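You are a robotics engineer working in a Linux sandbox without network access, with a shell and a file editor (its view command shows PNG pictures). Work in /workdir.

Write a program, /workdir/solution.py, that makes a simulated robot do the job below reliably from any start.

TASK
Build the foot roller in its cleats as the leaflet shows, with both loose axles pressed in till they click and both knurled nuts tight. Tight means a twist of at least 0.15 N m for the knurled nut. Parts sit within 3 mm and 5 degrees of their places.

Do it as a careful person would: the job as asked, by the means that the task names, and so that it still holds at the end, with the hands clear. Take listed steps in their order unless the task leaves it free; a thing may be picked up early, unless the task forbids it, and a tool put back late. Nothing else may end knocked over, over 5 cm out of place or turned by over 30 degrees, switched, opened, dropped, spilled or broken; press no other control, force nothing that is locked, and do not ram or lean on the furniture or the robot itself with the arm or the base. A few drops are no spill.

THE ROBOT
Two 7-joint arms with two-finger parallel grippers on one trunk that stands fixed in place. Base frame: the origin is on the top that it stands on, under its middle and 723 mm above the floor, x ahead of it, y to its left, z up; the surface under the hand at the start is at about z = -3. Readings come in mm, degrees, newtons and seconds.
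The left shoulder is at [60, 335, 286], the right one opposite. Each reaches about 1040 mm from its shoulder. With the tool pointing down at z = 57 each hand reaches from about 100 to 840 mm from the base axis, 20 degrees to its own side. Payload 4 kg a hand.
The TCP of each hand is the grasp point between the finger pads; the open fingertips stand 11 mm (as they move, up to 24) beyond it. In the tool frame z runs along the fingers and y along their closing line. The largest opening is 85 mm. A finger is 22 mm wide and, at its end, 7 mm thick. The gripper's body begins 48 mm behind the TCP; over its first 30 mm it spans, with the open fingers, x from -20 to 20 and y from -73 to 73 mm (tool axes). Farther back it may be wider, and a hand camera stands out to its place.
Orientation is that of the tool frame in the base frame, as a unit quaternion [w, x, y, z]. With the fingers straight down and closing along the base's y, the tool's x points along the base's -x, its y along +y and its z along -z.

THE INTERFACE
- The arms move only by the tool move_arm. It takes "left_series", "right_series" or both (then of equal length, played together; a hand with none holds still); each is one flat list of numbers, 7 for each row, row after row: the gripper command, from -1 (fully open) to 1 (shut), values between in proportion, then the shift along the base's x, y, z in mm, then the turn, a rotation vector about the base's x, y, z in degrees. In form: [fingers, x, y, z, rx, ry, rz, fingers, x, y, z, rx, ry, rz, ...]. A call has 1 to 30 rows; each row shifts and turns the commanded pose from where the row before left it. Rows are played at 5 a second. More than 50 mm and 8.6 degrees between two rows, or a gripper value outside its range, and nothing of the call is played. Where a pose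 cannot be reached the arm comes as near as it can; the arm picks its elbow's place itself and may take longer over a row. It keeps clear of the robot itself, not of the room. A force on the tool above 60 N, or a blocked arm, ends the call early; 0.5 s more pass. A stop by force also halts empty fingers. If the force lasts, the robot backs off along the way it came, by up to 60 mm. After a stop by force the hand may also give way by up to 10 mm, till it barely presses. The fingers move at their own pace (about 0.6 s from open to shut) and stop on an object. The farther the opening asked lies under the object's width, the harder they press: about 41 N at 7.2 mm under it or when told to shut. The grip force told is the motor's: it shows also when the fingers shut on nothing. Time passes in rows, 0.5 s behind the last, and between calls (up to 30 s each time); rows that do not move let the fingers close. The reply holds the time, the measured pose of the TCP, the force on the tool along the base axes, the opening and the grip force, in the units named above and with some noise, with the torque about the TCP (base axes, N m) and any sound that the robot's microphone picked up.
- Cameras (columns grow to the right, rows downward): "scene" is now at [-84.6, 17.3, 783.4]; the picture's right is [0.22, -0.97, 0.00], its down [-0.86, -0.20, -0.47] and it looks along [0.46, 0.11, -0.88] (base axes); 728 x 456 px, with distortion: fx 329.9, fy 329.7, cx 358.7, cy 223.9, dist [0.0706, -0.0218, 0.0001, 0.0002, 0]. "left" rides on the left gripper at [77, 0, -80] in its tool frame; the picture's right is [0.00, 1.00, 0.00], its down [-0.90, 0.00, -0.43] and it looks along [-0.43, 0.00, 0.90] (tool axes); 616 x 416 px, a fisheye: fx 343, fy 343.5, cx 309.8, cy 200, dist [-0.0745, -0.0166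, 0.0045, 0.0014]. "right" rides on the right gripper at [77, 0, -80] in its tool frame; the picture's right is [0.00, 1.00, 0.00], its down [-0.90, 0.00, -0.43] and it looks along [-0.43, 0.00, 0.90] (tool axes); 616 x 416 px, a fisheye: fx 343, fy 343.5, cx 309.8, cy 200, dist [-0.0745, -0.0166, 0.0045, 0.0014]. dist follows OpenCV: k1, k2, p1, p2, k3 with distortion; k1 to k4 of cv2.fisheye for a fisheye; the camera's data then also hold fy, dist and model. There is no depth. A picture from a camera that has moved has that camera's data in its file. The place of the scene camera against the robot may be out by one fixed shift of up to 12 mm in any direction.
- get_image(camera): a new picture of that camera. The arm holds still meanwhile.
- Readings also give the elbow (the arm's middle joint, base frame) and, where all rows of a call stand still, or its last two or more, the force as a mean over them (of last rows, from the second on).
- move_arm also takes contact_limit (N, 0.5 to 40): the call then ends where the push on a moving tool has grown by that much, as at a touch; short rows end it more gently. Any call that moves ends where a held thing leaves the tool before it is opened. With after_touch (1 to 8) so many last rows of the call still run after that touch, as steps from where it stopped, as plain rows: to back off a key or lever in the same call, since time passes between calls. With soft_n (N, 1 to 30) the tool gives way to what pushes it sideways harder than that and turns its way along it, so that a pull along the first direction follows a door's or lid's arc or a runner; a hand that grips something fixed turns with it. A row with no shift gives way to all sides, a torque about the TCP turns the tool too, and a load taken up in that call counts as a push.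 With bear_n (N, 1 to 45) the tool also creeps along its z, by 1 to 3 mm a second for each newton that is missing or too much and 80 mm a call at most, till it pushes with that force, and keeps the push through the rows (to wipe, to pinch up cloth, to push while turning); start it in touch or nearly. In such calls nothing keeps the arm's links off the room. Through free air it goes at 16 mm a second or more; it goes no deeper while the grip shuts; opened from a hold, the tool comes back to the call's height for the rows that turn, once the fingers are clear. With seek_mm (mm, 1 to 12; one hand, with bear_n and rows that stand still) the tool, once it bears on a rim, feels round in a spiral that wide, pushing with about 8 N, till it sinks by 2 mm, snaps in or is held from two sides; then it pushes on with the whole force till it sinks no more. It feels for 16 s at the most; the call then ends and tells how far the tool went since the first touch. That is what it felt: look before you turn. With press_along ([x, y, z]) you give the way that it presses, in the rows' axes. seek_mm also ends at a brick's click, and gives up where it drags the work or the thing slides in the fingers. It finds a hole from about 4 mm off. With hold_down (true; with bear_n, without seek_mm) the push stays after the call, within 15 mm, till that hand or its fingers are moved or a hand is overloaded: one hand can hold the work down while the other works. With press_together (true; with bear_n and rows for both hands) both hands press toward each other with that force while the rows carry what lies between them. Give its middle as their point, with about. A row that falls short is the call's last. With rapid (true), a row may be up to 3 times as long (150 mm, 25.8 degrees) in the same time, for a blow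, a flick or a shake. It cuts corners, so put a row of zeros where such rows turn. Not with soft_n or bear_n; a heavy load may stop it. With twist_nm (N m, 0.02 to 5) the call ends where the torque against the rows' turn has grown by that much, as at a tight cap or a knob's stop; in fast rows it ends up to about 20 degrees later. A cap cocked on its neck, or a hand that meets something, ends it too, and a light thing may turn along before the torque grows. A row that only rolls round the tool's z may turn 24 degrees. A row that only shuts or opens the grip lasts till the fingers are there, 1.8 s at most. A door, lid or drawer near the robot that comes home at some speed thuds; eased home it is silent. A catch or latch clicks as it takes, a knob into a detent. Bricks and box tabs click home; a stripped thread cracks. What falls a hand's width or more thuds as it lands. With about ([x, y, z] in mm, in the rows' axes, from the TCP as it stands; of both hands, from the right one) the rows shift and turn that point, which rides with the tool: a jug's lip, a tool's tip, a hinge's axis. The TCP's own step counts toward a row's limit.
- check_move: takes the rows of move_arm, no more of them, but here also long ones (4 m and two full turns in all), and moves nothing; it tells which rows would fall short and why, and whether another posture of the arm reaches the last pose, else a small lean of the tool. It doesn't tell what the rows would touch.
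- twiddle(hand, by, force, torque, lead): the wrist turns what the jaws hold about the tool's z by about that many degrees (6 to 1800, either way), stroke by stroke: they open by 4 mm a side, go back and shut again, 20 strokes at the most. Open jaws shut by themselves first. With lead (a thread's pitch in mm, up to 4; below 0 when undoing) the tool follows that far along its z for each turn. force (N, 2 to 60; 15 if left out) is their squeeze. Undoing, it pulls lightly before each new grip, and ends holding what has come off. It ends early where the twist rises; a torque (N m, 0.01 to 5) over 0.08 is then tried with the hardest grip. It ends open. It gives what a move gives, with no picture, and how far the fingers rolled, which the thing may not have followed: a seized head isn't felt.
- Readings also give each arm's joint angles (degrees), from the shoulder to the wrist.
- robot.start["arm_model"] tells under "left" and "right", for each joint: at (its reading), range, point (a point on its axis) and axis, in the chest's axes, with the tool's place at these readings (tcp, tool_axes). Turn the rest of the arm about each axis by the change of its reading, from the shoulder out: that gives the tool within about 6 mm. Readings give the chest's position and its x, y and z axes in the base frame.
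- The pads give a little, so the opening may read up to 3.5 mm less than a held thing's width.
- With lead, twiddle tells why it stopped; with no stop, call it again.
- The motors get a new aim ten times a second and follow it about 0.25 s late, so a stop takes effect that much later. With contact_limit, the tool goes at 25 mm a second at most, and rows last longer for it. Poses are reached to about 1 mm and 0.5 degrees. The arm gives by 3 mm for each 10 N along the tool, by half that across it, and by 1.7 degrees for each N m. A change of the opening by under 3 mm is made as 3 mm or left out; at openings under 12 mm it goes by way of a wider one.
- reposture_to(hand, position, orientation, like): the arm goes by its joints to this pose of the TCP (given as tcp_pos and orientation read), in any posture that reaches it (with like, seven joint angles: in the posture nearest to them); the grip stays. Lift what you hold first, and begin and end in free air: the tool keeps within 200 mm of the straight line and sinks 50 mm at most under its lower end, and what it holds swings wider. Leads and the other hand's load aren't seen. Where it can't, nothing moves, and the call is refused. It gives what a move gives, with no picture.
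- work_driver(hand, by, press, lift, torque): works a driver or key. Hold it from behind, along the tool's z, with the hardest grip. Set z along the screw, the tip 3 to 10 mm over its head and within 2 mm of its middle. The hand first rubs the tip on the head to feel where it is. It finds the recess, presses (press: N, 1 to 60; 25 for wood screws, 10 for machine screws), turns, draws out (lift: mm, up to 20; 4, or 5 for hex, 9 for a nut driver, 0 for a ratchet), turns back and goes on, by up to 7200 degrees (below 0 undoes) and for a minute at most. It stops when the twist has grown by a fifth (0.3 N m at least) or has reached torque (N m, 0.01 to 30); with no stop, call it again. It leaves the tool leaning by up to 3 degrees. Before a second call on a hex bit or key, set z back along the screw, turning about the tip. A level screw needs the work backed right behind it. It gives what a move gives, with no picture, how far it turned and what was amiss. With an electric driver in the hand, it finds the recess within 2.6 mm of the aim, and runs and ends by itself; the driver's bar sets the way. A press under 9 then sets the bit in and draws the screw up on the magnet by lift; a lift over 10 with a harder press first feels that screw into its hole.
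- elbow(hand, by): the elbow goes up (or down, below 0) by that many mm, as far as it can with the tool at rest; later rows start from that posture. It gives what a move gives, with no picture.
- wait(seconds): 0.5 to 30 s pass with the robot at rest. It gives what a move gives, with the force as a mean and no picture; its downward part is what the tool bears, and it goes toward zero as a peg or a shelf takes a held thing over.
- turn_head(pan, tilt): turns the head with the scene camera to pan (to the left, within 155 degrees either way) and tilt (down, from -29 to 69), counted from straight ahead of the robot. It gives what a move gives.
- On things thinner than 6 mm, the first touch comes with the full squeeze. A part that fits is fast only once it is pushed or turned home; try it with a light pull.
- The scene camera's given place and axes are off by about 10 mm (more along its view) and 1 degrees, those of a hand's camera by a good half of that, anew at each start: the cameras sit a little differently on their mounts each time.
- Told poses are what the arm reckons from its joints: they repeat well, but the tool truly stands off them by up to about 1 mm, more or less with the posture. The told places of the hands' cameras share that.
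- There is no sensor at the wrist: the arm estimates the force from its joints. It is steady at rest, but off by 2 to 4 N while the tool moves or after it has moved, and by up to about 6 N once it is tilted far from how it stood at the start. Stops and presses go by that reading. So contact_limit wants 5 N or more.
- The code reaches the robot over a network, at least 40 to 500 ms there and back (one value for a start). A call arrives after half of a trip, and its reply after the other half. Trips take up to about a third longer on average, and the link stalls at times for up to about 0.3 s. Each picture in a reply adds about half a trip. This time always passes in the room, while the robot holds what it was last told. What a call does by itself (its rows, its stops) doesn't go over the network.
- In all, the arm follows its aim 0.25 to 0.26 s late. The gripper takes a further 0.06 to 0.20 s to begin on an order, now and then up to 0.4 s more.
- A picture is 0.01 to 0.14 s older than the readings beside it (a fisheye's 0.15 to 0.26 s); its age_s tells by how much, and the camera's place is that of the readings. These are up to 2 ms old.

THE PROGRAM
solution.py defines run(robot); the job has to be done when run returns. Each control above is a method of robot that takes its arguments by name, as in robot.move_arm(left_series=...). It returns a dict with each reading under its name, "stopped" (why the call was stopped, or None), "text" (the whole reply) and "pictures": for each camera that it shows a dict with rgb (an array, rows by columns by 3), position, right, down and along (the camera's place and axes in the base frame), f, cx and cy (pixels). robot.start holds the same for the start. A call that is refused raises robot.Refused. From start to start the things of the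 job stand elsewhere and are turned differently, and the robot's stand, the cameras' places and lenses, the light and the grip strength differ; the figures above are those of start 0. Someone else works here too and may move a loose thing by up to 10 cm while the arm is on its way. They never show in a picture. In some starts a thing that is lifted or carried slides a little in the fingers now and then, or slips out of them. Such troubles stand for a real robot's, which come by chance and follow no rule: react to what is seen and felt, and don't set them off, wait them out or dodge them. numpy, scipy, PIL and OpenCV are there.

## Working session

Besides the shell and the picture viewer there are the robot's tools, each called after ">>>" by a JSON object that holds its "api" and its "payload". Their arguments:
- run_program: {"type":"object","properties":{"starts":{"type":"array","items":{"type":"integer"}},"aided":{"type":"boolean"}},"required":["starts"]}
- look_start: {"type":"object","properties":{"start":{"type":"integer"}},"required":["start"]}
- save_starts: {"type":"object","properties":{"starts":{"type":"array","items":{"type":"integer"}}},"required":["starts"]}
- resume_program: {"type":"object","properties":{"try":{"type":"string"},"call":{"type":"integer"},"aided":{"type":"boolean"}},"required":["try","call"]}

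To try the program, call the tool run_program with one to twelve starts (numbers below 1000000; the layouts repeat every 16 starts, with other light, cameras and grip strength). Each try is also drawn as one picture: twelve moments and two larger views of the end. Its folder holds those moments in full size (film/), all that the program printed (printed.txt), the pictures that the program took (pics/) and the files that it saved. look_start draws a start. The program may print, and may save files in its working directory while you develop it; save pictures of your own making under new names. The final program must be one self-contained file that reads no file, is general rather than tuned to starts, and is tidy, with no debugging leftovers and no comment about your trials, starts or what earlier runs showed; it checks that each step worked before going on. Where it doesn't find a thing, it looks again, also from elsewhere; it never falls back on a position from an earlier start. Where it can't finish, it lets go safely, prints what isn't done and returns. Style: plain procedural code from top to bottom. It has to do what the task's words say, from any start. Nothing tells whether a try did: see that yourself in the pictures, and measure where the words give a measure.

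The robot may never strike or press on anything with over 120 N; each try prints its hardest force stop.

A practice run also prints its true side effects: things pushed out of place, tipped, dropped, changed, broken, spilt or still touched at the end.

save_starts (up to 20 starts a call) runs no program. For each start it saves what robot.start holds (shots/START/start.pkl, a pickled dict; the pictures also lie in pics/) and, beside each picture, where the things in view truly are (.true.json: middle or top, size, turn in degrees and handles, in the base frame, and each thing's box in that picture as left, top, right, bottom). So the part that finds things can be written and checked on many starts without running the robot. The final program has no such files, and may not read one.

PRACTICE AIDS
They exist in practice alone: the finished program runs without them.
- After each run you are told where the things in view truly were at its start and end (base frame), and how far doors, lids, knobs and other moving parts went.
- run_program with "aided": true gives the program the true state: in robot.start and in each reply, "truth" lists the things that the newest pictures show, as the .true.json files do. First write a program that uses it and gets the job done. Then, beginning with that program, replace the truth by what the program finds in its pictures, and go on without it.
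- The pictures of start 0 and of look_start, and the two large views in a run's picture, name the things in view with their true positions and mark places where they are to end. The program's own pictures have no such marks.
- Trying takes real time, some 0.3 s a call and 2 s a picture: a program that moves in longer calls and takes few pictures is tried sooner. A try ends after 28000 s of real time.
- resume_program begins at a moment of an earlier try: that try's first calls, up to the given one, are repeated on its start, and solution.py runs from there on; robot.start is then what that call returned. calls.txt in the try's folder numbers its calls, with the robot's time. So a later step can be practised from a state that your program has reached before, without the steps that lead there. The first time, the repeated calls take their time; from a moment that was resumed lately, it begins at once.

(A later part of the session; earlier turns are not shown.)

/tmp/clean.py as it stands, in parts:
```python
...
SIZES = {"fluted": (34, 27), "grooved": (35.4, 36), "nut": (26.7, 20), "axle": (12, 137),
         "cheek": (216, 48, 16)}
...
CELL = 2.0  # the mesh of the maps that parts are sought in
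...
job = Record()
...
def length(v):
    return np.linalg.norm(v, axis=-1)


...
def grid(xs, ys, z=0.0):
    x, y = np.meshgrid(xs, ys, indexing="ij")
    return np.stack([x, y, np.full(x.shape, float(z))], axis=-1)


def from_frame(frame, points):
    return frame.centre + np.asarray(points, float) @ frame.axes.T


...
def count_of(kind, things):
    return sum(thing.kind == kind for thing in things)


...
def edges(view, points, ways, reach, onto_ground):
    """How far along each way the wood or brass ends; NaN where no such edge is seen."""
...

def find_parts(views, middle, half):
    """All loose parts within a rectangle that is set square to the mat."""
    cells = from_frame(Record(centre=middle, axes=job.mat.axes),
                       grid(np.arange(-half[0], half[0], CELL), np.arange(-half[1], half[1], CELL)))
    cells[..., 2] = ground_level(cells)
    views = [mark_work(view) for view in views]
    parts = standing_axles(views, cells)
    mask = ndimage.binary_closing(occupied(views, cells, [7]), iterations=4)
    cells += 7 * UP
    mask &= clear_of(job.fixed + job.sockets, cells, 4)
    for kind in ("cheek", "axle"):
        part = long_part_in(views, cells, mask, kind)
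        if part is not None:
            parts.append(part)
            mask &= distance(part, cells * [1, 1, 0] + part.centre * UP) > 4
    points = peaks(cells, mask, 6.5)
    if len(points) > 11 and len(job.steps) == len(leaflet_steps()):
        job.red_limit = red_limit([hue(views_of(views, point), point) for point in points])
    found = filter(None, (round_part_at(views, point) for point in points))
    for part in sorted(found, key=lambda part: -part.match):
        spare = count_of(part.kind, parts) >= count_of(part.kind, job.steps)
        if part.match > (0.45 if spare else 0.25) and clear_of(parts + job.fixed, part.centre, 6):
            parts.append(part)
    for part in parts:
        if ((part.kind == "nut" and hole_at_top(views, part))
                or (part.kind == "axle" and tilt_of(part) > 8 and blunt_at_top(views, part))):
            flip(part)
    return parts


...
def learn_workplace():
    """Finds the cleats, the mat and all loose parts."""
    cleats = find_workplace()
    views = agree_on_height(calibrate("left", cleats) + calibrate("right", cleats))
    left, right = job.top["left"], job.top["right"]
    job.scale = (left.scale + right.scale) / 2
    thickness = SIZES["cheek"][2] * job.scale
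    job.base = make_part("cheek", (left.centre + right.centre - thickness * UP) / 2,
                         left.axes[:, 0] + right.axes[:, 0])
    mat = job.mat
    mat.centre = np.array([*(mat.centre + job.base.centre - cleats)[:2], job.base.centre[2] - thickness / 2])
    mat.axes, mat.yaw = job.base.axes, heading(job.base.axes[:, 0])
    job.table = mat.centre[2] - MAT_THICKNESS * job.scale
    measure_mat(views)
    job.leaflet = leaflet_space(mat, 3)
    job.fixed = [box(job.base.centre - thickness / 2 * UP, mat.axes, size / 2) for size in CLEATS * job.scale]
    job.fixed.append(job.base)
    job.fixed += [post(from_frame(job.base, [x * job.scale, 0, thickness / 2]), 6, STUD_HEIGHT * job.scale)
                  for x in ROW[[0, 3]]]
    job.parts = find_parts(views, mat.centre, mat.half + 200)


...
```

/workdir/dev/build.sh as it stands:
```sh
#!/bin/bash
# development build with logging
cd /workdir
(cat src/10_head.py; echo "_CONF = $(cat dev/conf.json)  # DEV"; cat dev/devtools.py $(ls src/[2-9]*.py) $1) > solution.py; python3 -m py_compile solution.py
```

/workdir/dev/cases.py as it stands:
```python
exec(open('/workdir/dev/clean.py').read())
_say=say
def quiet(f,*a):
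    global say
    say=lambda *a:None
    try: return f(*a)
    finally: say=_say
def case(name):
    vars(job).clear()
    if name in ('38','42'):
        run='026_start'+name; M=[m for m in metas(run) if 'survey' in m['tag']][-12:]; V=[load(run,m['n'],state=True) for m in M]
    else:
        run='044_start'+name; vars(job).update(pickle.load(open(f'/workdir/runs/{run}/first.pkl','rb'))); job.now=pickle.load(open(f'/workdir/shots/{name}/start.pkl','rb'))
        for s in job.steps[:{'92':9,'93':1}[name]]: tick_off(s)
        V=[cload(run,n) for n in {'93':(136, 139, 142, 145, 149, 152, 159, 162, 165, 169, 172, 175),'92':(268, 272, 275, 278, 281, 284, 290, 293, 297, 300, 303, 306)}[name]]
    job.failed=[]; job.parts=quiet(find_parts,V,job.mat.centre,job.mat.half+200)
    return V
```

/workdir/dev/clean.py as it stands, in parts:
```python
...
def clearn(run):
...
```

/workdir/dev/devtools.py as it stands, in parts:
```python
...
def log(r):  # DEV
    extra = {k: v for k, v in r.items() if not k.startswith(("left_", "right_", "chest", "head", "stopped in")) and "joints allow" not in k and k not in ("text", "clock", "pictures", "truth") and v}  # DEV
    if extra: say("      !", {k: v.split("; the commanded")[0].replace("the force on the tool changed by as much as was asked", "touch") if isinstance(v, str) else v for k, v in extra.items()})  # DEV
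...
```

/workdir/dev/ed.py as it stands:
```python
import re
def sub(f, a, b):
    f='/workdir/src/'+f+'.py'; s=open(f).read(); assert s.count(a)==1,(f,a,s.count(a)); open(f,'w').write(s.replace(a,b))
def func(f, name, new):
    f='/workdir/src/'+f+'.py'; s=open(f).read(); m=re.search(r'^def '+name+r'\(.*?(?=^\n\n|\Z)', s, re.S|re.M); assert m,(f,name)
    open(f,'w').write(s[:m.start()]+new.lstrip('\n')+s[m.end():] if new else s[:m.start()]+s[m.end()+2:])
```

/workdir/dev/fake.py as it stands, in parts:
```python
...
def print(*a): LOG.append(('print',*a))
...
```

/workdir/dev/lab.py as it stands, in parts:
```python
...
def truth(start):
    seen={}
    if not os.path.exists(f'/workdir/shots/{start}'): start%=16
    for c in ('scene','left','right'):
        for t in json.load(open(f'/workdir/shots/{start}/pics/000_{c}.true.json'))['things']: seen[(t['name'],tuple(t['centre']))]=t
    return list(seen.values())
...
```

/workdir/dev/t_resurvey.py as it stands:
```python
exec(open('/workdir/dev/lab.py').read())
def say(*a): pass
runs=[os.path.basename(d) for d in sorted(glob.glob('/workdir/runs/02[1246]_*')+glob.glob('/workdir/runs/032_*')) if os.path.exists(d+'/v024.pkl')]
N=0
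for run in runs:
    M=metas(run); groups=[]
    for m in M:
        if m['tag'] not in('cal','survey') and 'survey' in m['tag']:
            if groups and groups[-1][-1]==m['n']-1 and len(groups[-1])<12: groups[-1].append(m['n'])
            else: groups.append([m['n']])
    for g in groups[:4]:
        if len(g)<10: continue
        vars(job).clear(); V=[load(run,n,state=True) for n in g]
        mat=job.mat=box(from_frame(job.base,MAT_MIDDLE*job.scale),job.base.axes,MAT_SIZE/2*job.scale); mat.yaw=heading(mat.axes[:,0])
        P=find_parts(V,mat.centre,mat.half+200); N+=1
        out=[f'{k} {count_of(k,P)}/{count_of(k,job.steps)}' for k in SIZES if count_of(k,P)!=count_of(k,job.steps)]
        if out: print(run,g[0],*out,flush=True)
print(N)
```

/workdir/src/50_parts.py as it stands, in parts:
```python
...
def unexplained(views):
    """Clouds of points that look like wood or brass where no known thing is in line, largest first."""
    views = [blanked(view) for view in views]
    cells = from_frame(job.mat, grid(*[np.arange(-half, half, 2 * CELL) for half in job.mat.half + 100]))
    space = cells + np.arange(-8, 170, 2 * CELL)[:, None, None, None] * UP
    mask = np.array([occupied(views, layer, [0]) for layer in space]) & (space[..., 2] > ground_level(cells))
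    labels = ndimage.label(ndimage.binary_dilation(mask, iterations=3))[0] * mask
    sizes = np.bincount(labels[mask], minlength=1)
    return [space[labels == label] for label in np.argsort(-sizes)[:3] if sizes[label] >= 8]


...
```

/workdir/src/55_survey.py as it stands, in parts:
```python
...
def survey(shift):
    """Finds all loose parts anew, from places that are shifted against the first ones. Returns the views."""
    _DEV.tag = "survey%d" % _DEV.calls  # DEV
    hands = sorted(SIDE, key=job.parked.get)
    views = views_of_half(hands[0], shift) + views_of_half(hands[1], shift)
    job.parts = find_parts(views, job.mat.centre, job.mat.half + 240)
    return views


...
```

```bash
cd /workdir && cat > /tmp/e.py <<'E'
exec(open('/workdir/dev/ed.py').read())
sub('50_parts','''def find_parts(views, middle, half):
    """All loose parts within a rectangle that is set square to the mat."""
    cells = from_frame(Record(centre=middle, axes=job.mat.axes),
                       grid(np.arange(-half[0], half[0], CELL), np.arange(-half[1], half[1], CELL)))
''','''def mat_cells(beyond, mesh):
    """Cells at the level of the mat that cover it, and so much beyond its edges."""
    return from_frame(job.mat, grid(*[np.arange(-half, half, mesh) for half in job.mat.half + beyond]))


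def find_parts(views):
    """All loose parts on the mat and the table."""
    cells = mat_cells([200, 230], CELL)
''')
sub('50_parts','''    cells = from_frame(job.mat, grid(*[np.arange(-half, half, 2 * CELL) for half in job.mat.half + 100]))
''','''    cells = mat_cells(100, 2 * CELL)
''')
sub('55_survey','find_parts(views, job.mat.centre, job.mat.half + 240)','find_parts(views)')
sub('55_survey','find_parts(views, mat.centre, mat.half + 200)','find_parts(views)')
E
python3 /tmp/e.py; sed -i 's/find_parts(V,mat.centre,mat.half+200)/find_parts(V)/' dev/t_resurvey.py; sed -i 's/quiet(find_parts,V,job.mat.centre,job.mat.half+200)/quiet(find_parts,V)/' dev/cases.py
cat > dev/t_first.py <<'E'
# first surveys of recorded tries against the truth
exec(open('/workdir/dev/clean.py').read())
def say(*a): pass
for d in sorted(sum((glob.glob(f'/workdir/runs/{a}_start*') for a in sys.argv[1:]),[])):
    run=os.path.basename(d); clearn(run); P=job.parts
    T=[t for t in truth(int(run.split('start')[1])) if any(w in SIZES for w in t['name'].split()) and length(np.array(t['centre'])-job.base.centre)>20]
    E=[min(length(p.centre-t['centre']) for p in P if p.kind in t['name']) for t in T]
    print(run,*[f'{k} {count_of(k,P)}/{count_of(k,job.steps)}' for k in SIZES if count_of(k,P)!=count_of(k,job.steps)],np.sort(E)[-2:],np.sort([p.match for p in P if hasattr(p,'match')])[:2],flush=True)
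E
export OMP_NUM_THREADS=1 OPENBLAS_NUM_THREADS=1; (python3 dev/t_resurvey.py > /tmp/m1.txt 2>&1 &); timeout 570 python3 dev/t_first.py 035 044; cat /tmp/m1.txt
```

```text
035_start71 [1.2  1.26] [0.62 0.62]
035_start72 [1.45 1.58] [0.64 0.65]
035_start73 [1.16 1.36] [0.58 0.66]
035_start74 [1.35 1.77] [0.59 0.62]
035_start75 [1.65 2.08] [0.46 0.51]
035_start76 [1.34 1.38] [0.55 0.61]
035_start77 [1.26 1.57] [0.67 0.71]
035_start78 [1.   1.12] [0.65 0.66]
035_start79 [1.27 3.17] [0.47 0.5 ]
035_start80 [1.42 1.54] [0.58 0.59]
035_start81 [1.02 1.46] [0.6  0.66]
035_start82 [1.42 1.57] [0.62 0.64]
044_start83 [0.91 0.95] [0.58 0.62]
044_start84 [1.35 1.62] [0.62 0.66]
044_start85 [1.42 2.18] [0.61 0.64]
044_start86 [1.19 1.33] [0.53 0.6 ]
044_start87 [0.89 0.91] [0.6  0.62]
044_start88 [1.29 1.33] [0.62 0.67]
044_start89 [1.02 1.67] [0.59 0.62]
044_start90 [1.16 1.16] [0.55 0.6 ]
044_start91 [1.48 1.85] [0.63 0.64]
044_start92 [1.01 1.02] [0.58 0.6 ]
044_start93 [0.91 1.04] [0.57 0.61]
044_start94 [1.16 1.19] [0.61 0.7 ]
```

```bash
cd /workdir && for i in $(seq 55); do pgrep -f t_resurvey >/dev/null || break; sleep 10; done; cat /tmp/m1.txt; dev/build.sh dev/y_drops.py; cat dev/conf.json
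```

```text
026_start35 87 fluted 0/1
026_start36 26 axle 1/2
026_start36 42 fluted 7/8
026_start36 69 grooved 5/6
026_start36 89 cheek 0/1
026_start37 42 fluted 6/7
026_start37 64 fluted 1/2
026_start38 27 axle 0/1
026_start38 39 axle 0/1
026_start38 51 axle 0/1
026_start38 63 axle 0/1
026_start39 71 fluted 0/1
026_start40 26 axle 1/2
026_start40 42 fluted 7/8
026_start40 72 grooved 5/6
026_start41 61 fluted 6/7
026_start41 92 fluted 1/2
026_start42 27 axle 0/1
026_start42 39 axle 0/1
026_start42 51 axle 0/1
026_start42 63 axle 0/1
032_start44 86 nut 1/2
032_start46 103 nut 0/1
032_start48 75 nut 1/2
98
{"plan":[[0,2,0],[1,1,0],[2,2,0],[10,1,1],[17,1,1]]}
```

```bash
cd /workdir && for r in 44 46 48; do echo $r; grep  "MISCH\|TROUBLE\|side \|DONE" runs/032_start$r/log.txt | cut -c1-150 | head -8; done
```

```text
44
[422 c207 v40] TROUBLE the fluted is not where it was
[1118 c482 v85]    MISCHIEF ['drop', 0, 0]
[1122 c485 v85] TROUBLE let fall for a test
[1194 c527 v98]    side nut [0.96 1.17] [286.43 283.53 311.89 283.68]
[1489 c646 v99] DONE 0 left, real 3706
46
[325 c170 v31] TROUBLE the fingers did not get the fluted
[869 c418 v65]    MISCHIEF ['aim', 3, 0]
[1169 c567 v76] TROUBLE the nut has fallen off its stud
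[1703 c802 v102]    MISCHIEF ['drop', 0, 0]
[1706 c805 v102] TROUBLE let fall for a test
[1770 c847 v115]    side nut [1.53 1.62] [304.1  278.07 331.26 277.95]
[1999 c989 v115] DONE 0 left, real 6088
48
[322 c167 v30] TROUBLE the fingers did not get the fluted
[986 c473 v74]    MISCHIEF ['drop', 0, 0]
[989 c476 v74] TROUBLE let fall for a test
[1050 c518 v87]    side nut [1.71 1.71] [297.16 281.91 322.68 281.91]
[1462 c720 v94] DONE 0 left, real 4642
```

>>> {"api": "run_program", "payload": {"starts": [50,51,52,53,54,55,56,57]}}

```text
start 50: the program ran to its end; ended at 749 s after 408 calls; force stops 0; side effects: none; picture: runs/047_start50/film.png
truly, at the start (base frame, mm): fluted roller middle [314.0, 451.0, 19.0], turned 123.0 degrees; fluted roller middle [389.0, 380.0, 19.0], turned 131.0 degrees; fluted roller middle [253.0, 5.0, 19.0], turned 120.0 degrees; fluted roller middle [515.0, 364.0, 19.0], turned -12.0 degrees; fluted roller middle [476.0, 465.0, 9.0], turned 177.0 degrees; fluted roller middle [504.0, 225.0, 19.0], turned -93.0 degrees; fluted roller middle [439.0, 231.0, 19.0], turned 94.0 degrees; fluted roller middle [345.0, -26.0, 19.0], turned 1.0 degrees; grooved roller middle [145.0, -257.0, 24.0], turned -151.0 degrees; grooved roller middle [134.0, -20.0, 9.0], turned 91.0 degrees; grooved roller middle [169.0, -109.0, 24.0], turned 67.0 degrees; grooved roller middle [307.0, -333.0, 24.0], turned 99.0 degrees; grooved roller middle [304.0, -217.0, 24.0], turned 9.0 degrees; grooved roller middle [286.0, -397.0, 24.0], turned -159.0 degrees; drilled cheek middle [338.0, 174.0, 14.0], turned -9.0 degrees; wooden axle middle [415.0, -217.0, 74.0], turned -99.0 degrees
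truly, at the end (base frame, mm): fluted roller middle [314.0, 451.0, 19.0], turned 123.0 degrees; fluted roller middle [389.0, 380.0, 19.0], turned 131.0 degrees; fluted roller middle [253.0, 5.0, 19.0], turned 120.0 degrees; fluted roller middle [515.0, 364.0, 19.0], turned -12.0 degrees; fluted roller middle [476.0, 465.0, 9.0], turned 177.0 degrees; fluted roller middle [504.0, 225.0, 19.0], turned -93.0 degrees; fluted roller middle [439.0, 231.0, 19.0], turned 94.0 degrees; fluted roller middle [345.0, -26.0, 19.0], turned 1.0 degrees; grooved roller middle [145.0, -257.0, 24.0], turned -151.0 degrees; grooved roller middle [134.0, -20.0, 9.0], turned 91.0 degrees; grooved roller middle [169.0, -109.0, 24.0], turned 67.0 degrees; grooved roller middle [307.0, -333.0, 24.0], turned 99.0 degrees; grooved roller middle [303.0, -217.0, 24.0], turned 9.0 degrees; grooved roller middle [286.0, -397.0, 24.0], turned -159.0 degrees; drilled cheek middle [338.0, 174.0, 14.0], turned -9.0 degrees; wooden axle middle [346.0, 66.0, 78.0], turned 97.0 degrees
LOST axle
Not done: still to be fitted: axle, fluted, fluted, fluted, fluted, fluted, fluted, fluted, fluted, grooved, grooved, grooved, grooved, grooved, grooved, cheek, nut, nut

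start 51: the program ran to its end; ended at 862 s after 498 calls; force stops 0; side effects: none; picture: runs/047_start51/film.png
truly, at the start (base frame, mm): fluted roller middle [253.0, 487.0, 4.0], turned 30.0 degrees; fluted roller middle [280.0, 350.0, 17.0], turned -94.0 degrees; fluted roller middle [407.0, 200.0, 17.0], turned -157.0 degrees; fluted roller middle [482.0, 468.0, 4.0], turned -104.0 degrees; fluted roller middle [350.0, 368.0, 17.0], turned 52.0 degrees; fluted roller middle [401.0, 284.0, 17.0], turned -71.0 degrees; fluted roller middle [402.0, 444.0, 17.0], turned -122.0 degrees; fluted roller middle [484.0, 277.0, 17.0], turned 90.0 degrees; grooved roller middle [208.0, -259.0, 21.0], turned 79.0 degrees; grooved roller middle [192.0, -77.0, 21.0], turned -51.0 degrees; grooved roller middle [130.0, -210.0, 7.0], turned 121.0 degrees; grooved roller middle [315.0, -179.0, 21.0], turned 4.0 degrees; grooved roller middle [190.0, 9.0, 21.0], turned 128.0 degrees; grooved roller middle [289.0, -346.0, 21.0], turned 143.0 degrees; drilled cheek middle [360.0, -13.0, 12.0], turned -28.0 degrees; wooden axle middle [429.0, -170.0, 69.0], turned -94.0 degrees
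truly, at the end (base frame, mm): fluted roller middle [253.0, 487.0, 4.0], turned 30.0 degrees; fluted roller middle [280.0, 350.0, 17.0], turned -94.0 degrees; fluted roller middle [407.0, 200.0, 17.0], turned -157.0 degrees; fluted roller middle [482.0, 468.0, 4.0], turned -104.0 degrees; fluted roller middle [350.0, 368.0, 17.0], turned 52.0 degrees; fluted roller middle [401.0, 284.0, 17.0], turned -71.0 degrees; fluted roller middle [402.0, 444.0, 17.0], turned -122.0 degrees; fluted roller middle [484.0, 277.0, 17.0], turned 90.0 degrees; grooved roller middle [208.0, -259.0, 21.0], turned 79.0 degrees; grooved roller middle [192.0, -77.0, 21.0], turned -51.0 degrees; grooved roller middle [130.0, -210.0, 7.0], turned 121.0 degrees; grooved roller middle [315.0, -179.0, 21.0], turned 4.0 degrees; grooved roller middle [190.0, 9.0, 21.0], turned 128.0 degrees; grooved roller middle [289.0, -346.0, 21.0], turned 143.0 degrees; drilled cheek middle [360.0, -13.0, 12.0], turned -28.0 degrees; wooden axle middle [363.0, 79.0, 25.0], turned -97.0 degrees
LOST axle
Not done: still to be fitted: axle, fluted, fluted, fluted, fluted, fluted, fluted, fluted, fluted, grooved, grooved, grooved, grooved, grooved, grooved, cheek, nut, nut

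start 52: the program ran to its end; ended at 1172 s after 705 calls; force stops 0; side effects: none; picture: runs/047_start52/film.png
truly, at the start (base frame, mm): fluted roller middle [381.0, 512.0, 3.0], turned 99.0 degrees; fluted roller middle [295.0, 384.0, 17.0], turned -98.0 degrees; fluted roller middle [219.0, 60.0, 17.0], turned 43.0 degrees; fluted roller middle [438.0, 435.0, 17.0], turned 102.0 degrees; fluted roller middle [481.0, 307.0, 17.0], turned -69.0 degrees; fluted roller middle [404.0, 308.0, 17.0], turned 53.0 degrees; fluted roller middle [469.0, 376.0, 17.0], turned 84.0 degrees; fluted roller middle [564.0, 425.0, 7.0], turned -99.0 degrees; grooved roller middle [216.0, -92.0, 21.0], turned 132.0 degrees; grooved roller middle [220.0, -295.0, 21.0], turned -17.0 degrees; grooved roller middle [142.0, -244.0, 21.0], turned -137.0 degrees; grooved roller middle [310.0, -14.0, 21.0], turned 51.0 degrees; grooved roller middle [428.0, -356.0, 8.0], turned -126.0 degrees; grooved roller middle [279.0, -344.0, 8.0], turned -80.0 degrees; drilled cheek middle [324.0, 229.0, 11.0], turned -8.0 degrees; wooden axle middle [404.0, -137.0, 68.0], turned -98.0 degrees
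truly, at the end (base frame, mm): fluted roller middle [381.0, 512.0, 3.0], turned 99.0 degrees; fluted roller middle [295.0, 385.0, 17.0], turned -98.0 degrees; fluted roller middle [270.0, 284.0, 20.0], turned -3.0 degrees; fluted roller middle [438.0, 435.0, 17.0], turned 102.0 degrees; fluted roller middle [335.0, 128.0, 32.0], turned -74.0 degrees; fluted roller middle [125.0, 217.0, 7.0], turned 91.0 degrees; fluted roller middle [469.0, 377.0, 17.0], turned 84.0 degrees; fluted roller middle [564.0, 425.0, 7.0], turned -99.0 degrees; grooved roller middle [232.0, -58.0, 21.0], turned 134.0 degrees; grooved roller middle [221.0, -295.0, 21.0], turned -17.0 degrees; grooved roller middle [142.0, -244.0, 21.0], turned -137.0 degrees; grooved roller middle [300.0, 73.0, 20.0], turned -10.0 degrees; grooved roller middle [428.0, -356.0, 8.0], turned -126.0 degrees; grooved roller middle [279.0, -344.0, 8.0], turned -80.0 degrees; drilled cheek middle [326.0, 235.0, 11.0], turned -8.0 degrees; wooden axle middle [335.0, 128.0, 72.0], turned -114.0 degrees
Not done: still to be fitted: nut, grooved, fluted, fluted, fluted, fluted, fluted, fluted, fluted, grooved, grooved, grooved, grooved, grooved, cheek, nut

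start 53: the program ran to its end; ended at 1090 s after 662 calls; force stops 0; side effects: none; picture: runs/047_start53/film.png
truly, at the start (base frame, mm): fluted roller middle [358.0, 400.0, 24.0], turned 83.0 degrees; fluted roller middle [185.0, 553.0, 11.0], turned -15.0 degrees; fluted roller middle [396.0, 118.0, 24.0], turned -81.0 degrees; fluted roller middle [322.0, 554.0, 11.0], turned 130.0 degrees; fluted roller middle [481.0, 378.0, 24.0], turned -158.0 degrees; fluted roller middle [476.0, 479.0, 24.0], turned -137.0 degrees; fluted roller middle [461.0, 577.0, 11.0], turned -49.0 degrees; fluted roller middle [401.0, 520.0, 24.0], turned -21.0 degrees; grooved roller middle [349.0, 54.0, 28.0], turned 115.0 degrees; grooved roller middle [198.0, -64.0, 14.0], turned -98.0 degrees; grooved roller middle [188.0, 15.0, 15.0], turned -34.0 degrees; grooved roller middle [404.0, -97.0, 28.0], turned -168.0 degrees; grooved roller middle [456.0, -285.0, 15.0], turned 127.0 degrees; grooved roller middle [333.0, -283.0, 21.0], turned -47.0 degrees; drilled cheek middle [327.0, 277.0, 19.0], turned 3.0 degrees; wooden axle middle [474.0, -63.0, 75.0], turned -87.0 degrees
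truly, at the end (base frame, mm): fluted roller middle [308.0, 231.0, 27.0], turned -140.0 degrees; fluted roller middle [185.0, 553.0, 11.0], turned -15.0 degrees; fluted roller middle [60.0, 222.0, 14.0], turned 144.0 degrees; fluted roller middle [322.0, 554.0, 11.0], turned 130.0 degrees; fluted roller middle [357.0, 181.0, 39.0], turned -150.0 degrees; fluted roller middle [476.0, 479.0, 24.0], turned -137.0 degrees; fluted roller middle [461.0, 577.0, 11.0], turned -49.0 degrees; fluted roller middle [401.0, 520.0, 24.0], turned -21.0 degrees; grooved roller middle [442.0, 318.0, 27.0], turned -157.0 degrees; grooved roller middle [198.0, -64.0, 14.0], turned -98.0 degrees; grooved roller middle [258.0, 74.0, 28.0], turned -34.0 degrees; grooved roller middle [404.0, -97.0, 28.0], turned -168.0 degrees; grooved roller middle [456.0, -285.0, 15.0], turned 127.0 degrees; grooved roller middle [333.0, -283.0, 21.0], turned -47.0 degrees; drilled cheek middle [327.0, 278.0, 19.0], turned 2.0 degrees; wooden axle middle [308.0, 179.0, 79.0], turned 18.0 degrees
Not done: still to be fitted: nut, grooved, fluted, fluted, fluted, fluted, fluted, fluted, fluted, grooved, grooved, grooved, grooved, grooved, cheek, nut

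start 54: the program ran to its end; ended at 952 s after 558 calls; force stops 0; side effects: none; picture: runs/047_start54/film.png
truly, at the start (base frame, mm): fluted roller middle [330.0, 572.0, 11.0], turned -119.0 degrees; fluted roller middle [469.0, 386.0, 24.0], turned 100.0 degrees; fluted roller middle [428.0, 452.0, 24.0], turned 53.0 degrees; fluted roller middle [416.0, 270.0, 24.0], turned -132.0 degrees; fluted roller middle [504.0, 555.0, 11.0], turned 126.0 degrees; fluted roller middle [337.0, 260.0, 24.0], turned -38.0 degrees; fluted roller middle [558.0, 510.0, 24.0], turned -136.0 degrees; fluted roller middle [517.0, 457.0, 24.0], turned -9.0 degrees; grooved roller middle [324.0, 26.0, 28.0], turned 159.0 degrees; grooved roller middle [231.0, -101.0, 28.0], turned 12.0 degrees; grooved roller middle [240.0, 12.0, 28.0], turned 104.0 degrees; grooved roller middle [380.0, -34.0, 28.0], turned -124.0 degrees; grooved roller middle [220.0, -280.0, 15.0], turned 158.0 degrees; grooved roller middle [388.0, -232.0, 28.0], turned 57.0 degrees; drilled cheek middle [306.0, 115.0, 19.0], turned 170.0 degrees; wooden axle middle [455.0, -80.0, 75.0], turned -99.0 degrees
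truly, at the end (base frame, mm): fluted roller middle [330.0, 572.0, 11.0], turned -119.0 degrees; fluted roller middle [469.0, 386.0, 24.0], turned 100.0 degrees; fluted roller middle [428.0, 452.0, 24.0], turned 53.0 degrees; fluted roller middle [416.0, 270.0, 24.0], turned -132.0 degrees; fluted roller middle [504.0, 555.0, 11.0], turned 126.0 degrees; fluted roller middle [337.0, 260.0, 24.0], turned -38.0 degrees; fluted roller middle [559.0, 510.0, 24.0], turned -136.0 degrees; fluted roller middle [517.0, 457.0, 24.0], turned -9.0 degrees; grooved roller middle [324.0, 26.0, 28.0], turned 159.0 degrees; grooved roller middle [231.0, -101.0, 28.0], turned 12.0 degrees; grooved roller middle [240.0, 12.0, 28.0], turned 104.0 degrees; grooved roller middle [380.0, -34.0, 28.0], turned -124.0 degrees; grooved roller middle [220.0, -280.0, 15.0], turned 158.0 degrees; grooved roller middle [388.0, -232.0, 28.0], turned 57.0 degrees; drilled cheek middle [306.0, 115.0, 19.0], turned 170.0 degrees; wooden axle middle [586.0, 259.0, 4.0], turned -7.0 degrees
LOST axle
Not done: still to be fitted: axle, fluted, fluted, fluted, fluted, fluted, fluted, fluted, fluted, grooved, grooved, grooved, grooved, grooved, grooved, cheek, nut, nut

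start 55: the program ran to its end; ended at 1424 s after 728 calls; force stops 0; side effects: none; picture: runs/047_start55/film.png
truly, at the start (base frame, mm): fluted roller middle [184.0, 475.0, 14.0], turned -175.0 degrees; fluted roller middle [327.0, 454.0, 10.0], turned 35.0 degrees; fluted roller middle [453.0, 362.0, 24.0], turned -88.0 degrees; fluted roller middle [318.0, 390.0, 24.0], turned -94.0 degrees; fluted roller middle [445.0, 234.0, 24.0], turned 35.0 degrees; fluted roller middle [337.0, 231.0, 24.0], turned 131.0 degrees; fluted roller middle [390.0, 402.0, 24.0], turned -24.0 degrees; fluted roller middle [444.0, 294.0, 24.0], turned -3.0 degrees; grooved roller middle [108.0, -193.0, 15.0], turned 108.0 degrees; grooved roller middle [175.0, -43.0, 28.0], turned 136.0 degrees; grooved roller middle [177.0, -223.0, 28.0], turned -59.0 degrees; grooved roller middle [235.0, -2.0, 28.0], turned -173.0 degrees; grooved roller middle [309.0, -307.0, 28.0], turned -171.0 degrees; grooved roller middle [269.0, -425.0, 14.0], turned -175.0 degrees; drilled cheek middle [285.0, 171.0, 19.0], turned -4.0 degrees; wooden axle middle [395.0, -195.0, 76.0], turned -94.0 degrees
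truly, at the end (base frame, mm): 
Not done: still to be fitted: nut, grooved, fluted, fluted, fluted, fluted, fluted, fluted, fluted, grooved, grooved, grooved, grooved, grooved, cheek, nut

start 56: the program ran to its end; ended at 1393 s after 785 calls; force stops 0; side effects: none; picture: runs/047_start56/film.png
truly, at the start (base frame, mm): fluted roller middle [367.0, 299.0, 17.0], turned 130.0 degrees; fluted roller middle [241.0, 249.0, 17.0], turned -81.0 degrees; fluted roller middle [407.0, -60.0, 17.0], turned -25.0 degrees; fluted roller middle [342.0, 362.0, 17.0], turned -55.0 degrees; fluted roller middle [242.0, 388.0, 3.0], turned -65.0 degrees; fluted roller middle [451.0, 263.0, 17.0], turned -174.0 degrees; fluted roller middle [482.0, 326.0, 3.0], turned 101.0 degrees; fluted roller middle [452.0, 208.0, 17.0], turned 34.0 degrees; grooved roller middle [231.0, -106.0, 21.0], turned 175.0 degrees; grooved roller middle [276.0, -181.0, 21.0], turned 58.0 degrees; grooved roller middle [290.0, -306.0, 21.0], turned -166.0 degrees; grooved roller middle [394.0, -240.0, 21.0], turned -6.0 degrees; grooved roller middle [356.0, -481.0, 7.0], turned -156.0 degrees; grooved roller middle [461.0, -398.0, 21.0], turned -73.0 degrees; drilled cheek middle [316.0, 108.0, 11.0], turned 9.0 degrees; wooden axle middle [501.0, -220.0, 68.0], turned -81.0 degrees
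truly, at the end (base frame, mm): fluted roller middle [367.0, 299.0, 17.0], turned 130.0 degrees; fluted roller middle [241.0, 249.0, 17.0], turned -81.0 degrees; fluted roller middle [384.0, -121.0, 20.0], turned -131.0 degrees; fluted roller middle [342.0, 362.0, 17.0], turned -55.0 degrees; fluted roller middle [242.0, 388.0, 3.0], turned -65.0 degrees; fluted roller middle [451.0, 263.0, 17.0], turned -174.0 degrees; fluted roller middle [482.0, 326.0, 3.0], turned 101.0 degrees; fluted roller middle [356.0, 14.0, 32.0], turned 15.0 degrees; grooved roller middle [328.0, 166.0, 20.0], turned 7.0 degrees; grooved roller middle [278.0, -172.0, 21.0], turned 58.0 degrees; grooved roller middle [290.0, -306.0, 21.0], turned -166.0 degrees; grooved roller middle [390.0, -241.0, 21.0], turned -2.0 degrees; grooved roller middle [356.0, -481.0, 7.0], turned -156.0 degrees; grooved roller middle [461.0, -398.0, 21.0], turned -73.0 degrees; drilled cheek middle [316.0, 109.0, 11.0], turned 9.0 degrees; wooden axle middle [356.0, 15.0, 72.0], turned 25.0 degrees
Not done: still to be fitted: nut, grooved, fluted, fluted, fluted, fluted, fluted, fluted, fluted, grooved, grooved, grooved, grooved, grooved, cheek, nut

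start 57: the program ran to its end; ended at 1445 s after 636 calls; force stops 0; side effects: none; picture: runs/047_start57/film.png
truly, at the start (base frame, mm): fluted roller middle [366.0, 433.0, 19.0], turned -102.0 degrees; fluted roller middle [450.0, 164.0, 19.0], turned -176.0 degrees; fluted roller middle [416.0, 228.0, 19.0], turned 162.0 degrees; fluted roller middle [461.0, 412.0, 19.0], turned 82.0 degrees; fluted roller middle [333.0, 165.0, 19.0], turned 168.0 degrees; fluted roller middle [488.0, 262.0, 19.0], turned 158.0 degrees; fluted roller middle [586.0, 319.0, 19.0], turned 162.0 degrees; fluted roller middle [585.0, 462.0, 9.0], turned 160.0 degrees; grooved roller middle [203.0, -157.0, 23.0], turned -106.0 degrees; grooved roller middle [197.0, -236.0, 23.0], turned -11.0 degrees; grooved roller middle [127.0, -115.0, 9.0], turned -114.0 degrees; grooved roller middle [396.0, -429.0, 9.0], turned 177.0 degrees; grooved roller middle [284.0, -285.0, 23.0], turned -148.0 degrees; grooved roller middle [219.0, -378.0, 9.0], turned -12.0 degrees; drilled cheek middle [369.0, -53.0, 13.0], turned 177.0 degrees; wooden axle middle [424.0, -187.0, 73.0], turned -102.0 degrees
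truly, at the end (base frame, mm): fluted roller middle [344.0, 431.0, 19.0], turned -101.0 degrees; fluted roller middle [435.0, 165.0, 19.0], turned -174.0 degrees; fluted roller middle [399.0, 228.0, 19.0], turned 164.0 degrees; fluted roller middle [440.0, 412.0, 19.0], turned 84.0 degrees; fluted roller middle [318.0, 163.0, 19.0], turned 169.0 degrees; fluted roller middle [471.0, 264.0, 19.0], turned 160.0 degrees; fluted roller middle [618.0, 318.0, 9.0], turned 82.0 degrees; fluted roller middle [585.0, 462.0, 9.0], turned 160.0 degrees; grooved roller middle [196.0, -162.0, 23.0], turned -105.0 degrees; grooved roller middle [191.0, -241.0, 23.0], turned -10.0 degrees; grooved roller middle [127.0, -115.0, 9.0], turned -114.0 degrees; grooved roller middle [396.0, -429.0, 9.0], turned 177.0 degrees; grooved roller middle [280.0, -288.0, 23.0], turned -147.0 degrees; grooved roller middle [219.0, -378.0, 9.0], turned -12.0 degrees; drilled cheek middle [360.0, -54.0, 13.0], turned 178.0 degrees; wooden axle middle [358.0, 94.0, 77.0], turned -96.0 degrees
LOST axle
Not done: still to be fitted: axle, fluted, fluted, fluted, fluted, fluted, fluted, fluted, fluted, grooved, grooved, grooved, grooved, grooved, grooved, cheek, nut, nut
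```

```bash
cd /workdir; cat > dev/rec.sh <<'E'
#!/bin/bash
grep -a "MISCH\|TROUBLE\|seen ${2:-axle}\|cloud\|stray\|push\|shift\|near\|LOST\|GOT\|STEP\|blind\|touch.*ZZZ" runs/$1/log.txt | awk '/stray/{if(p++)next} !/stray/{p=0} 1' | grep -v "let fall\|tilt 0.0 " | sed 's/  */ /g' | cut -c1-${3:-170}
E
chmod +x dev/rec.sh; for r in 50 51 54 57; do echo == $r; dev/rec.sh 047_start$r | head -42; done
```

```text
== 50
[152 c86 v24] STEP 0 axle 26.0 -12 real 145
[179 c95 v25] MISCHIEF axle way [ 75.07 -80.22] 160.78 [ 26.59 -77.86 0. ]
[231 c136 v37] seen axle [339.48 -77.94 12.24] match 0.98 grow -0.16 hue tilt 89.96 [-0.96 0.28 -0. ] [-0.5 -1. -0.5 -1. nan]
[265 c148 v38] MISCHIEF axle frame [89.81 -0.49] 248.35 [17.66 -2.5 0. ]
[317 c189 v50] seen axle [339.78 -77.9 12.09] match 0.98 grow -0.14 hue tilt 89.88 [-0.96 0.28 -0. ] [-0.25 -1.25 -0.75 -1. nan]
[317 c189 v50] cloud 874 [520.69 80.38 13.07] [ 55.71 186.79 84. ]
[344 c202 v54] stray [522.18 88.43 -1.59] [ 0.16 0.99 -0.01] 656 0.93 0.59 80
[370 c217 v58] near axle [339.78 -77.9 12.09] [-0.96 0.28 -0. ] 0.98 -> axle [339.16 -78.31 11.63] [-0.96 0.28 -0. ] 0.99 [55, 56, 57, 58] [nan nan nan -1.]
[370 c217 v58] shift axle tilt 89.93 to [ 407.28 -199.46 80.42] -55.07
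[441 c246 v60] STEP 1 axle -26.0 -12 real 467
[441 c246 v60] TROUBLE no axle is to be had
[505 c285 v72] seen axle [522.2 88.33 -3. ] match 0.88 grow -0.51 hue tilt 89.02 [ 0.16 0.99 -0.02] [-0.5 -0.5 -0.75 -0.75 -0.5 ]
[530 c298 v76] near axle [522.2 88.33 -3. ] [ 0.16 0.99 -0.02] 0.88 -> axle [522.11 88.42 -1.95] [ 0.16 0.99 -0.01] 0.99 [73, 74, 75, 76] [-1.25 -0.5 -1. ]
[530 c298 v76] TROUBLE no axle is to be had
[595 c337 v88] seen axle [521.8 88.51 -3.22] match 0.78 grow -0.29 hue tilt 88.94 [ 0.16 0.99 -0.02] [-0.75 -1.25 -1.25 -0.75 -0.75]
[625 c352 v92] near axle [521.8 88.51 -3.22] [ 0.16 0.99 -0.02] 0.78 -> axle [522.15 88.58 -1.88] [ 0.16 0.99 -0.01] 0.97 [89, 90, 91, 92] [-1. -0.75 -1. ]
[625 c352 v92] TROUBLE no axle is to be had
[695 c391 v104] seen axle [522.44 88.45 -2.07] match 0.84 grow -0.81 hue tilt 89.29 [ 0.16 0.99 -0.01] [-0.5 -0.5 -0.75 -0.5 -0.5 ]
[727 c406 v108] near axle [522.44 88.45 -2.07] [ 0.16 0.99 -0.01] 0.84 -> axle [522.22 88.63 -1.72] [ 0.16 0.99 -0.01] 0.96 [105, 106, 107, 108] [-1. -0.5 0. ]
[727 c406 v108] TROUBLE no axle is to be had
[727 c406 v108] LOST axle
== 51
[135 c83 v24] STEP 0 axle 26.0 -12 real 137
[165 c92 v25] MISCHIEF axle frame [-93.51 18.99] 243.54 [ 7.37 20.37 0. ]
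[213 c133 v37] seen axle [290.72 303.79 9.64] match 0.98 grow -0.17 hue tilt 89.81 [ 0.99 0.15 -0. ] [-0.25 0. -0.75 -0.25 -0.5 ]
[246 c144 v38] MISCHIEF axle frame [ 58.41 -33.39] 243.54 [38.38 11.1 0. ]
[292 c185 v50] seen axle [290.67 303.77 9.77] match 0.98 grow -0.15 hue tilt 89.82 [ 0.99 0.15 -0. ] [ 0. -0.5 -0.25 -0.5 -0.75]
[312 c191 v52] cloud 405 [432.46 52.3 11.5 ] [131.4 48. 48. ]
[344 c208 v56] stray [451.34 50.66 9.63] [ 1. -0.09 -0.01] 540 0.97 0.09 80
[367 c221 v60] near axle [290.67 303.77 9.77] [ 0.99 0.15 -0. ] 0.98 -> axle [290.89 303.79 9.66] [ 0.99 0.15 -0. ] 0.98 [57, 58, 59, 60] [-0.25 -0.75 0. ]
[367 c221 v60] shift axle tilt 89.44 to [327.7 189.18 30. ] -0.56
[418 c250 v65] near axle [328.41 188.9 9.2 ] [ 0.83 -0.55 -0. ] 0 -> axle [328.42 188.87 9.46] [ 0.83 -0.56 -0. ] 0.99 [62, 63, 64, 65] [-0.25 nan -0.25]
[418 c250 v65] shift axle tilt 89.87 to [ 414.25 -222.35 75.82] -50.13
[485 c280 v67] STEP 1 axle -26.0 -12 real 516
[485 c280 v67] shift axle tilt 89.92 to [ 434.89 -224.42 77.65] -45.08
[541 c306 v69] MISCHIEF axle frame [-30.24 -5.64] 243.54 [-19.11 -9.34 0. ]
[602 c350 v82] cloud 36 [421.33 72.03 29.5 ] [27.09 25.62 36. ]
[636 c367 v86] stray [388.92 96.68 66.69] [-0.57 0.42 0.71] 61 0.5 -4.31 14
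[636 c367 v86] TROUBLE no axle is to be had
[698 c410 v99] cloud 58 [417.9 72.31 31.5 ] [28.49 24.5 28. ]
[731 c427 v103] stray [364.18 83.6 33.74] [-0.97 0.2 0.15] 36 0.97 -6.27 64
[731 c427 v103] shift axle tilt 39.57 to [336.79 -50.04 29.49] -45.43
[744 c431 v104] TROUBLE the axle is not where it was
[811 c474 v117] cloud 61 [421.33 76.16 31.5 ] [27.93 24.22 28. ]
[846 c491 v121] stray [370.82 98.16 43.27] [-0.86 0.43 0.28] 52 0.48 -7.45 24
[846 c491 v121] shift axle tilt 48.65 to [349.15 187.57 30.53] -6.35
[857 c496 v122] TROUBLE the axle is not where it was
[857 c496 v122] LOST axle
== 54
[164 c89 v24] STEP 0 axle 26.0 -12 real 169
[191 c98 v25] MISCHIEF axle way [ 171.2 -277.81] 161.04 [ 64.74 -47.38 0. ]
[256 c143 v38] cloud 60 [ 519.24 -118.68 7.5 ] [28.28 12.03 8. ]
[283 c160 v42] stray [ 564.63 -129.62 4.75] [ 0.98 -0.2 -0. ] 462 0.78 0.5 3
[301 c170 v43] MISCHIEF axle way [ 124.81 -249.69] 166.47 [99.26 -0.61 0. ]
[364 c215 v56] cloud 467 [386.35 -66.01 31.5 ] [112.55 42.67 52. ]
[384 c230 v60] stray [392.06 -67.78 30.35] [ 0.97 -0.13 0.21] 492 0.95 0.3 80
[384 c230 v60] shift axle tilt 78.06 to [336.37 -67.7 37.72] 6.94
[419 c254 v65] near axle [303.61 -63.46 17.07] [ 0.99 -0.14 -0. ] 0 -> axle [302.9 -60.98 17.95] [-0.99 0.14 0. ] 0.98 [62, 63, 64, 65] [ nan nan nan 0.75]
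[419 c254 v65] shift axle tilt 89.99 to [437.83 -65.66 78.72] -59.99
[490 c285 v67] STEP 1 axle -26.0 -12 real 532
[490 c285 v67] TROUBLE no axle is to be had
[536 c324 v79] cloud 59 [ 519.53 -118.68 7.5 ] [28.28 12.03 8. ]
[567 c340 v83] stray [ 564.54 -129.69 4.64] [ 0.98 -0.2 -0. ] 511 0.8 0.45 9
[567 c340 v83] shift axle tilt 89.85 to [391.22 18.65 37.88] 0.15
[619 c368 v88] near axle [441.02 38.64 17.07] [ 0.93 0.37 -0. ] 0 -> axle [439.59 42.4 17.46] [ 0.93 0.37 -0. ] 1.0 [85, 86, 87, 88] [ nan nan -0.25 nan]
[619 c368 v88] shift axle tilt 89.81 to [468.53 -62.4 80.54] -55.19
[674 c392 v90] MISCHIEF axle frame [99.52 7.4 ] 250.14 [ 8.13 -1.58 0. ]
[730 c433 v102] seen axle [585.64 259.63 3.79] match 0.94 grow -0.35 hue tilt 89.1 [ 0.13 0.99 -0.02] [-1. -1. -1.25 -1.25 -1.25]
[757 c448 v106] near axle [585.64 259.63 3.79] [ 0.13 0.99 -0.02] 0.94 -> axle [585.64 258.82 4.46] [ 0.12 0.99 -0. ] 0.98 [103, 104, 105, 106] [-1. -0.75 -0.75 -0.75]
[757 c448 v106] TROUBLE no axle is to be had
[816 c487 v118] seen axle [585.64 259.12 2.51] match 0.93 grow -0.39 hue tilt 89.68 [ 0.12 0.99 -0.01] [-0.75 -1.25 -1. -1.5 nan]
[842 c502 v122] near axle [585.64 259.12 2.51] [ 0.12 0.99 -0.01] 0.93 -> axle [585.58 258.97 4.5 ] [ 0.12 0.99 -0. ] 0.99 [119, 120, 121, 122] [-0.75 0. -0.25 -1. ]
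[842 c502 v122] TROUBLE no axle is to be had
[905 c541 v134] seen axle [585.78 259.4 3.36] match 0.94 grow -0.31 hue tilt 89.16 [ 0.13 0.99 -0.01] [-1.5 -0.75 -1. -1.25 -0.75]
[932 c556 v138] near axle [585.78 259.4 3.36] [ 0.13 0.99 -0.01] 0.94 -> axle [585.75 258.96 4.79] [ 0.12 0.99 -0. ] 0.99 [135, 136, 137, 138] [-1. -0.5 -1. -0.75]
[932 c556 v138] TROUBLE no axle is to be had
[932 c556 v138] LOST axle
== 57
[180 c87 v24] STEP 0 axle 26.0 -12 real 173
[210 c96 v25] MISCHIEF axle way [ 19.32 -123.93] 166.84 [13.73 72.86 0. ]
[269 c137 v37] seen axle [319.33 38.81 19.62] match 0.91 grow 0.1 hue tilt 82.62 [-0.24 0.96 0.13] [nan nan nan nan nan]
[309 c149 v38] MISCHIEF axle way [-7.16 47.4 ] 132.63 [ 67.6 -93.1 0. ]
[368 c190 v50] seen axle [319.11 39.35 18.95] match 0.91 grow 0.03 hue tilt 82.76 [-0.24 0.96 0.13] [nan nan nan nan nan]
[384 c194 v51] cloud 260 [368.5 137.95 28.45] [21.25 47.27 60. ]
[417 c211 v55] stray [375.42 93.77 26. ] [ 0.11 -0.99 0.01] 290 0.91 -0.18 80
[442 c224 v59] near axle [319.11 39.35 18.95] [-0.24 0.96 0.13] 0.91 -> axle [319.26 37.51 19.56] [-0.24 0.96 0.14] 0.99 [56, 57, 58, 59] [nan nan nan]
[442 c224 v59] shift axle tilt 89.56 to [324.41 248. 32.37] -29.56
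[516 c252 v64] near axle [325.54 251.65 10.33] [0.21 0.98 0. ] 0 -> axle [325.93 251.3 10.33] [ 0.21 0.98 -0.01] 1.0 [61, 62, 63, 64] [-1. -0.75 -0.75]
[516 c252 v64] shift axle tilt 82.2 to [306.31 40.34 29.81] -2.8
[588 c280 v69] near axle [309.03 39.41 10.33] [ 0.98 -0.21 0. ] 0 -> axle [312.8 41.36 11.01] [-0.98 0.21 -0. ] 0.99 [66, 67, 68, 69] [ nan nan nan 0.25]
[588 c280 v69] shift axle tilt 89.87 to [309.24 39.69 31.13] 0.13
[657 c307 v74] near axle [309.98 39.66 10.33] [ 0.98 -0.21 -0. ] 0 -> axle [309.36 37.5 11.12] [-0.98 0.21 -0.01] 0.99 [71, 72, 73, 74] [ nan nan nan 0.75]
[657 c307 v74] shift axle tilt 89.68 to [309.18 39.71 31.13] 0.32
[727 c334 v79] near axle [309.1 39.57 10.33] [ 0.98 -0.21 -0. ] 0 -> axle [309.25 37.82 11.35] [ 0.98 -0.21 0. ] 0.99 [76, 77, 78, 79] [nan nan nan 0.]
[727 c334 v79] shift axle tilt 89.88 to [ 422.38 -245.15 79.75] -44.88
[806 c366 v81] STEP 1 axle -26.0 -12 real 778
[806 c366 v81] shift axle tilt 89.6 to [ 413.77 -239.44 80.62] -45.4
[870 c391 v83] MISCHIEF axle frame [ 74.07 -17.49] 246.63 [ -9.65 -29.53 0. ]
[928 c432 v95] seen axle [483.85 0.15 11.6 ] match 0.95 grow -0.16 hue tilt 89.74 [ 0.98 -0.21 -0. ] [-1.25 -0.75 -1. -0.5 -0.25]
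[966 c448 v99] near axle [483.85 0.15 11.6 ] [ 0.98 -0.21 -0. ] 0.95 -> axle [483.53 0.09 11.01] [-0.98 0.21 0. ] 0.99 [96, 97, 98, 99] [ nan nan 0.25]
[966 c448 v99] shift axle tilt 89.97 to [ 393.86 -245.22 76.93] -59.97
[1109 c494 v101] TROUBLE the axle did not click in
[1247 c553 v114] TROUBLE the axle is not where it was
[1421 c626 v127] TROUBLE the axle did not click in
[1421 c626 v127] LOST axle
```

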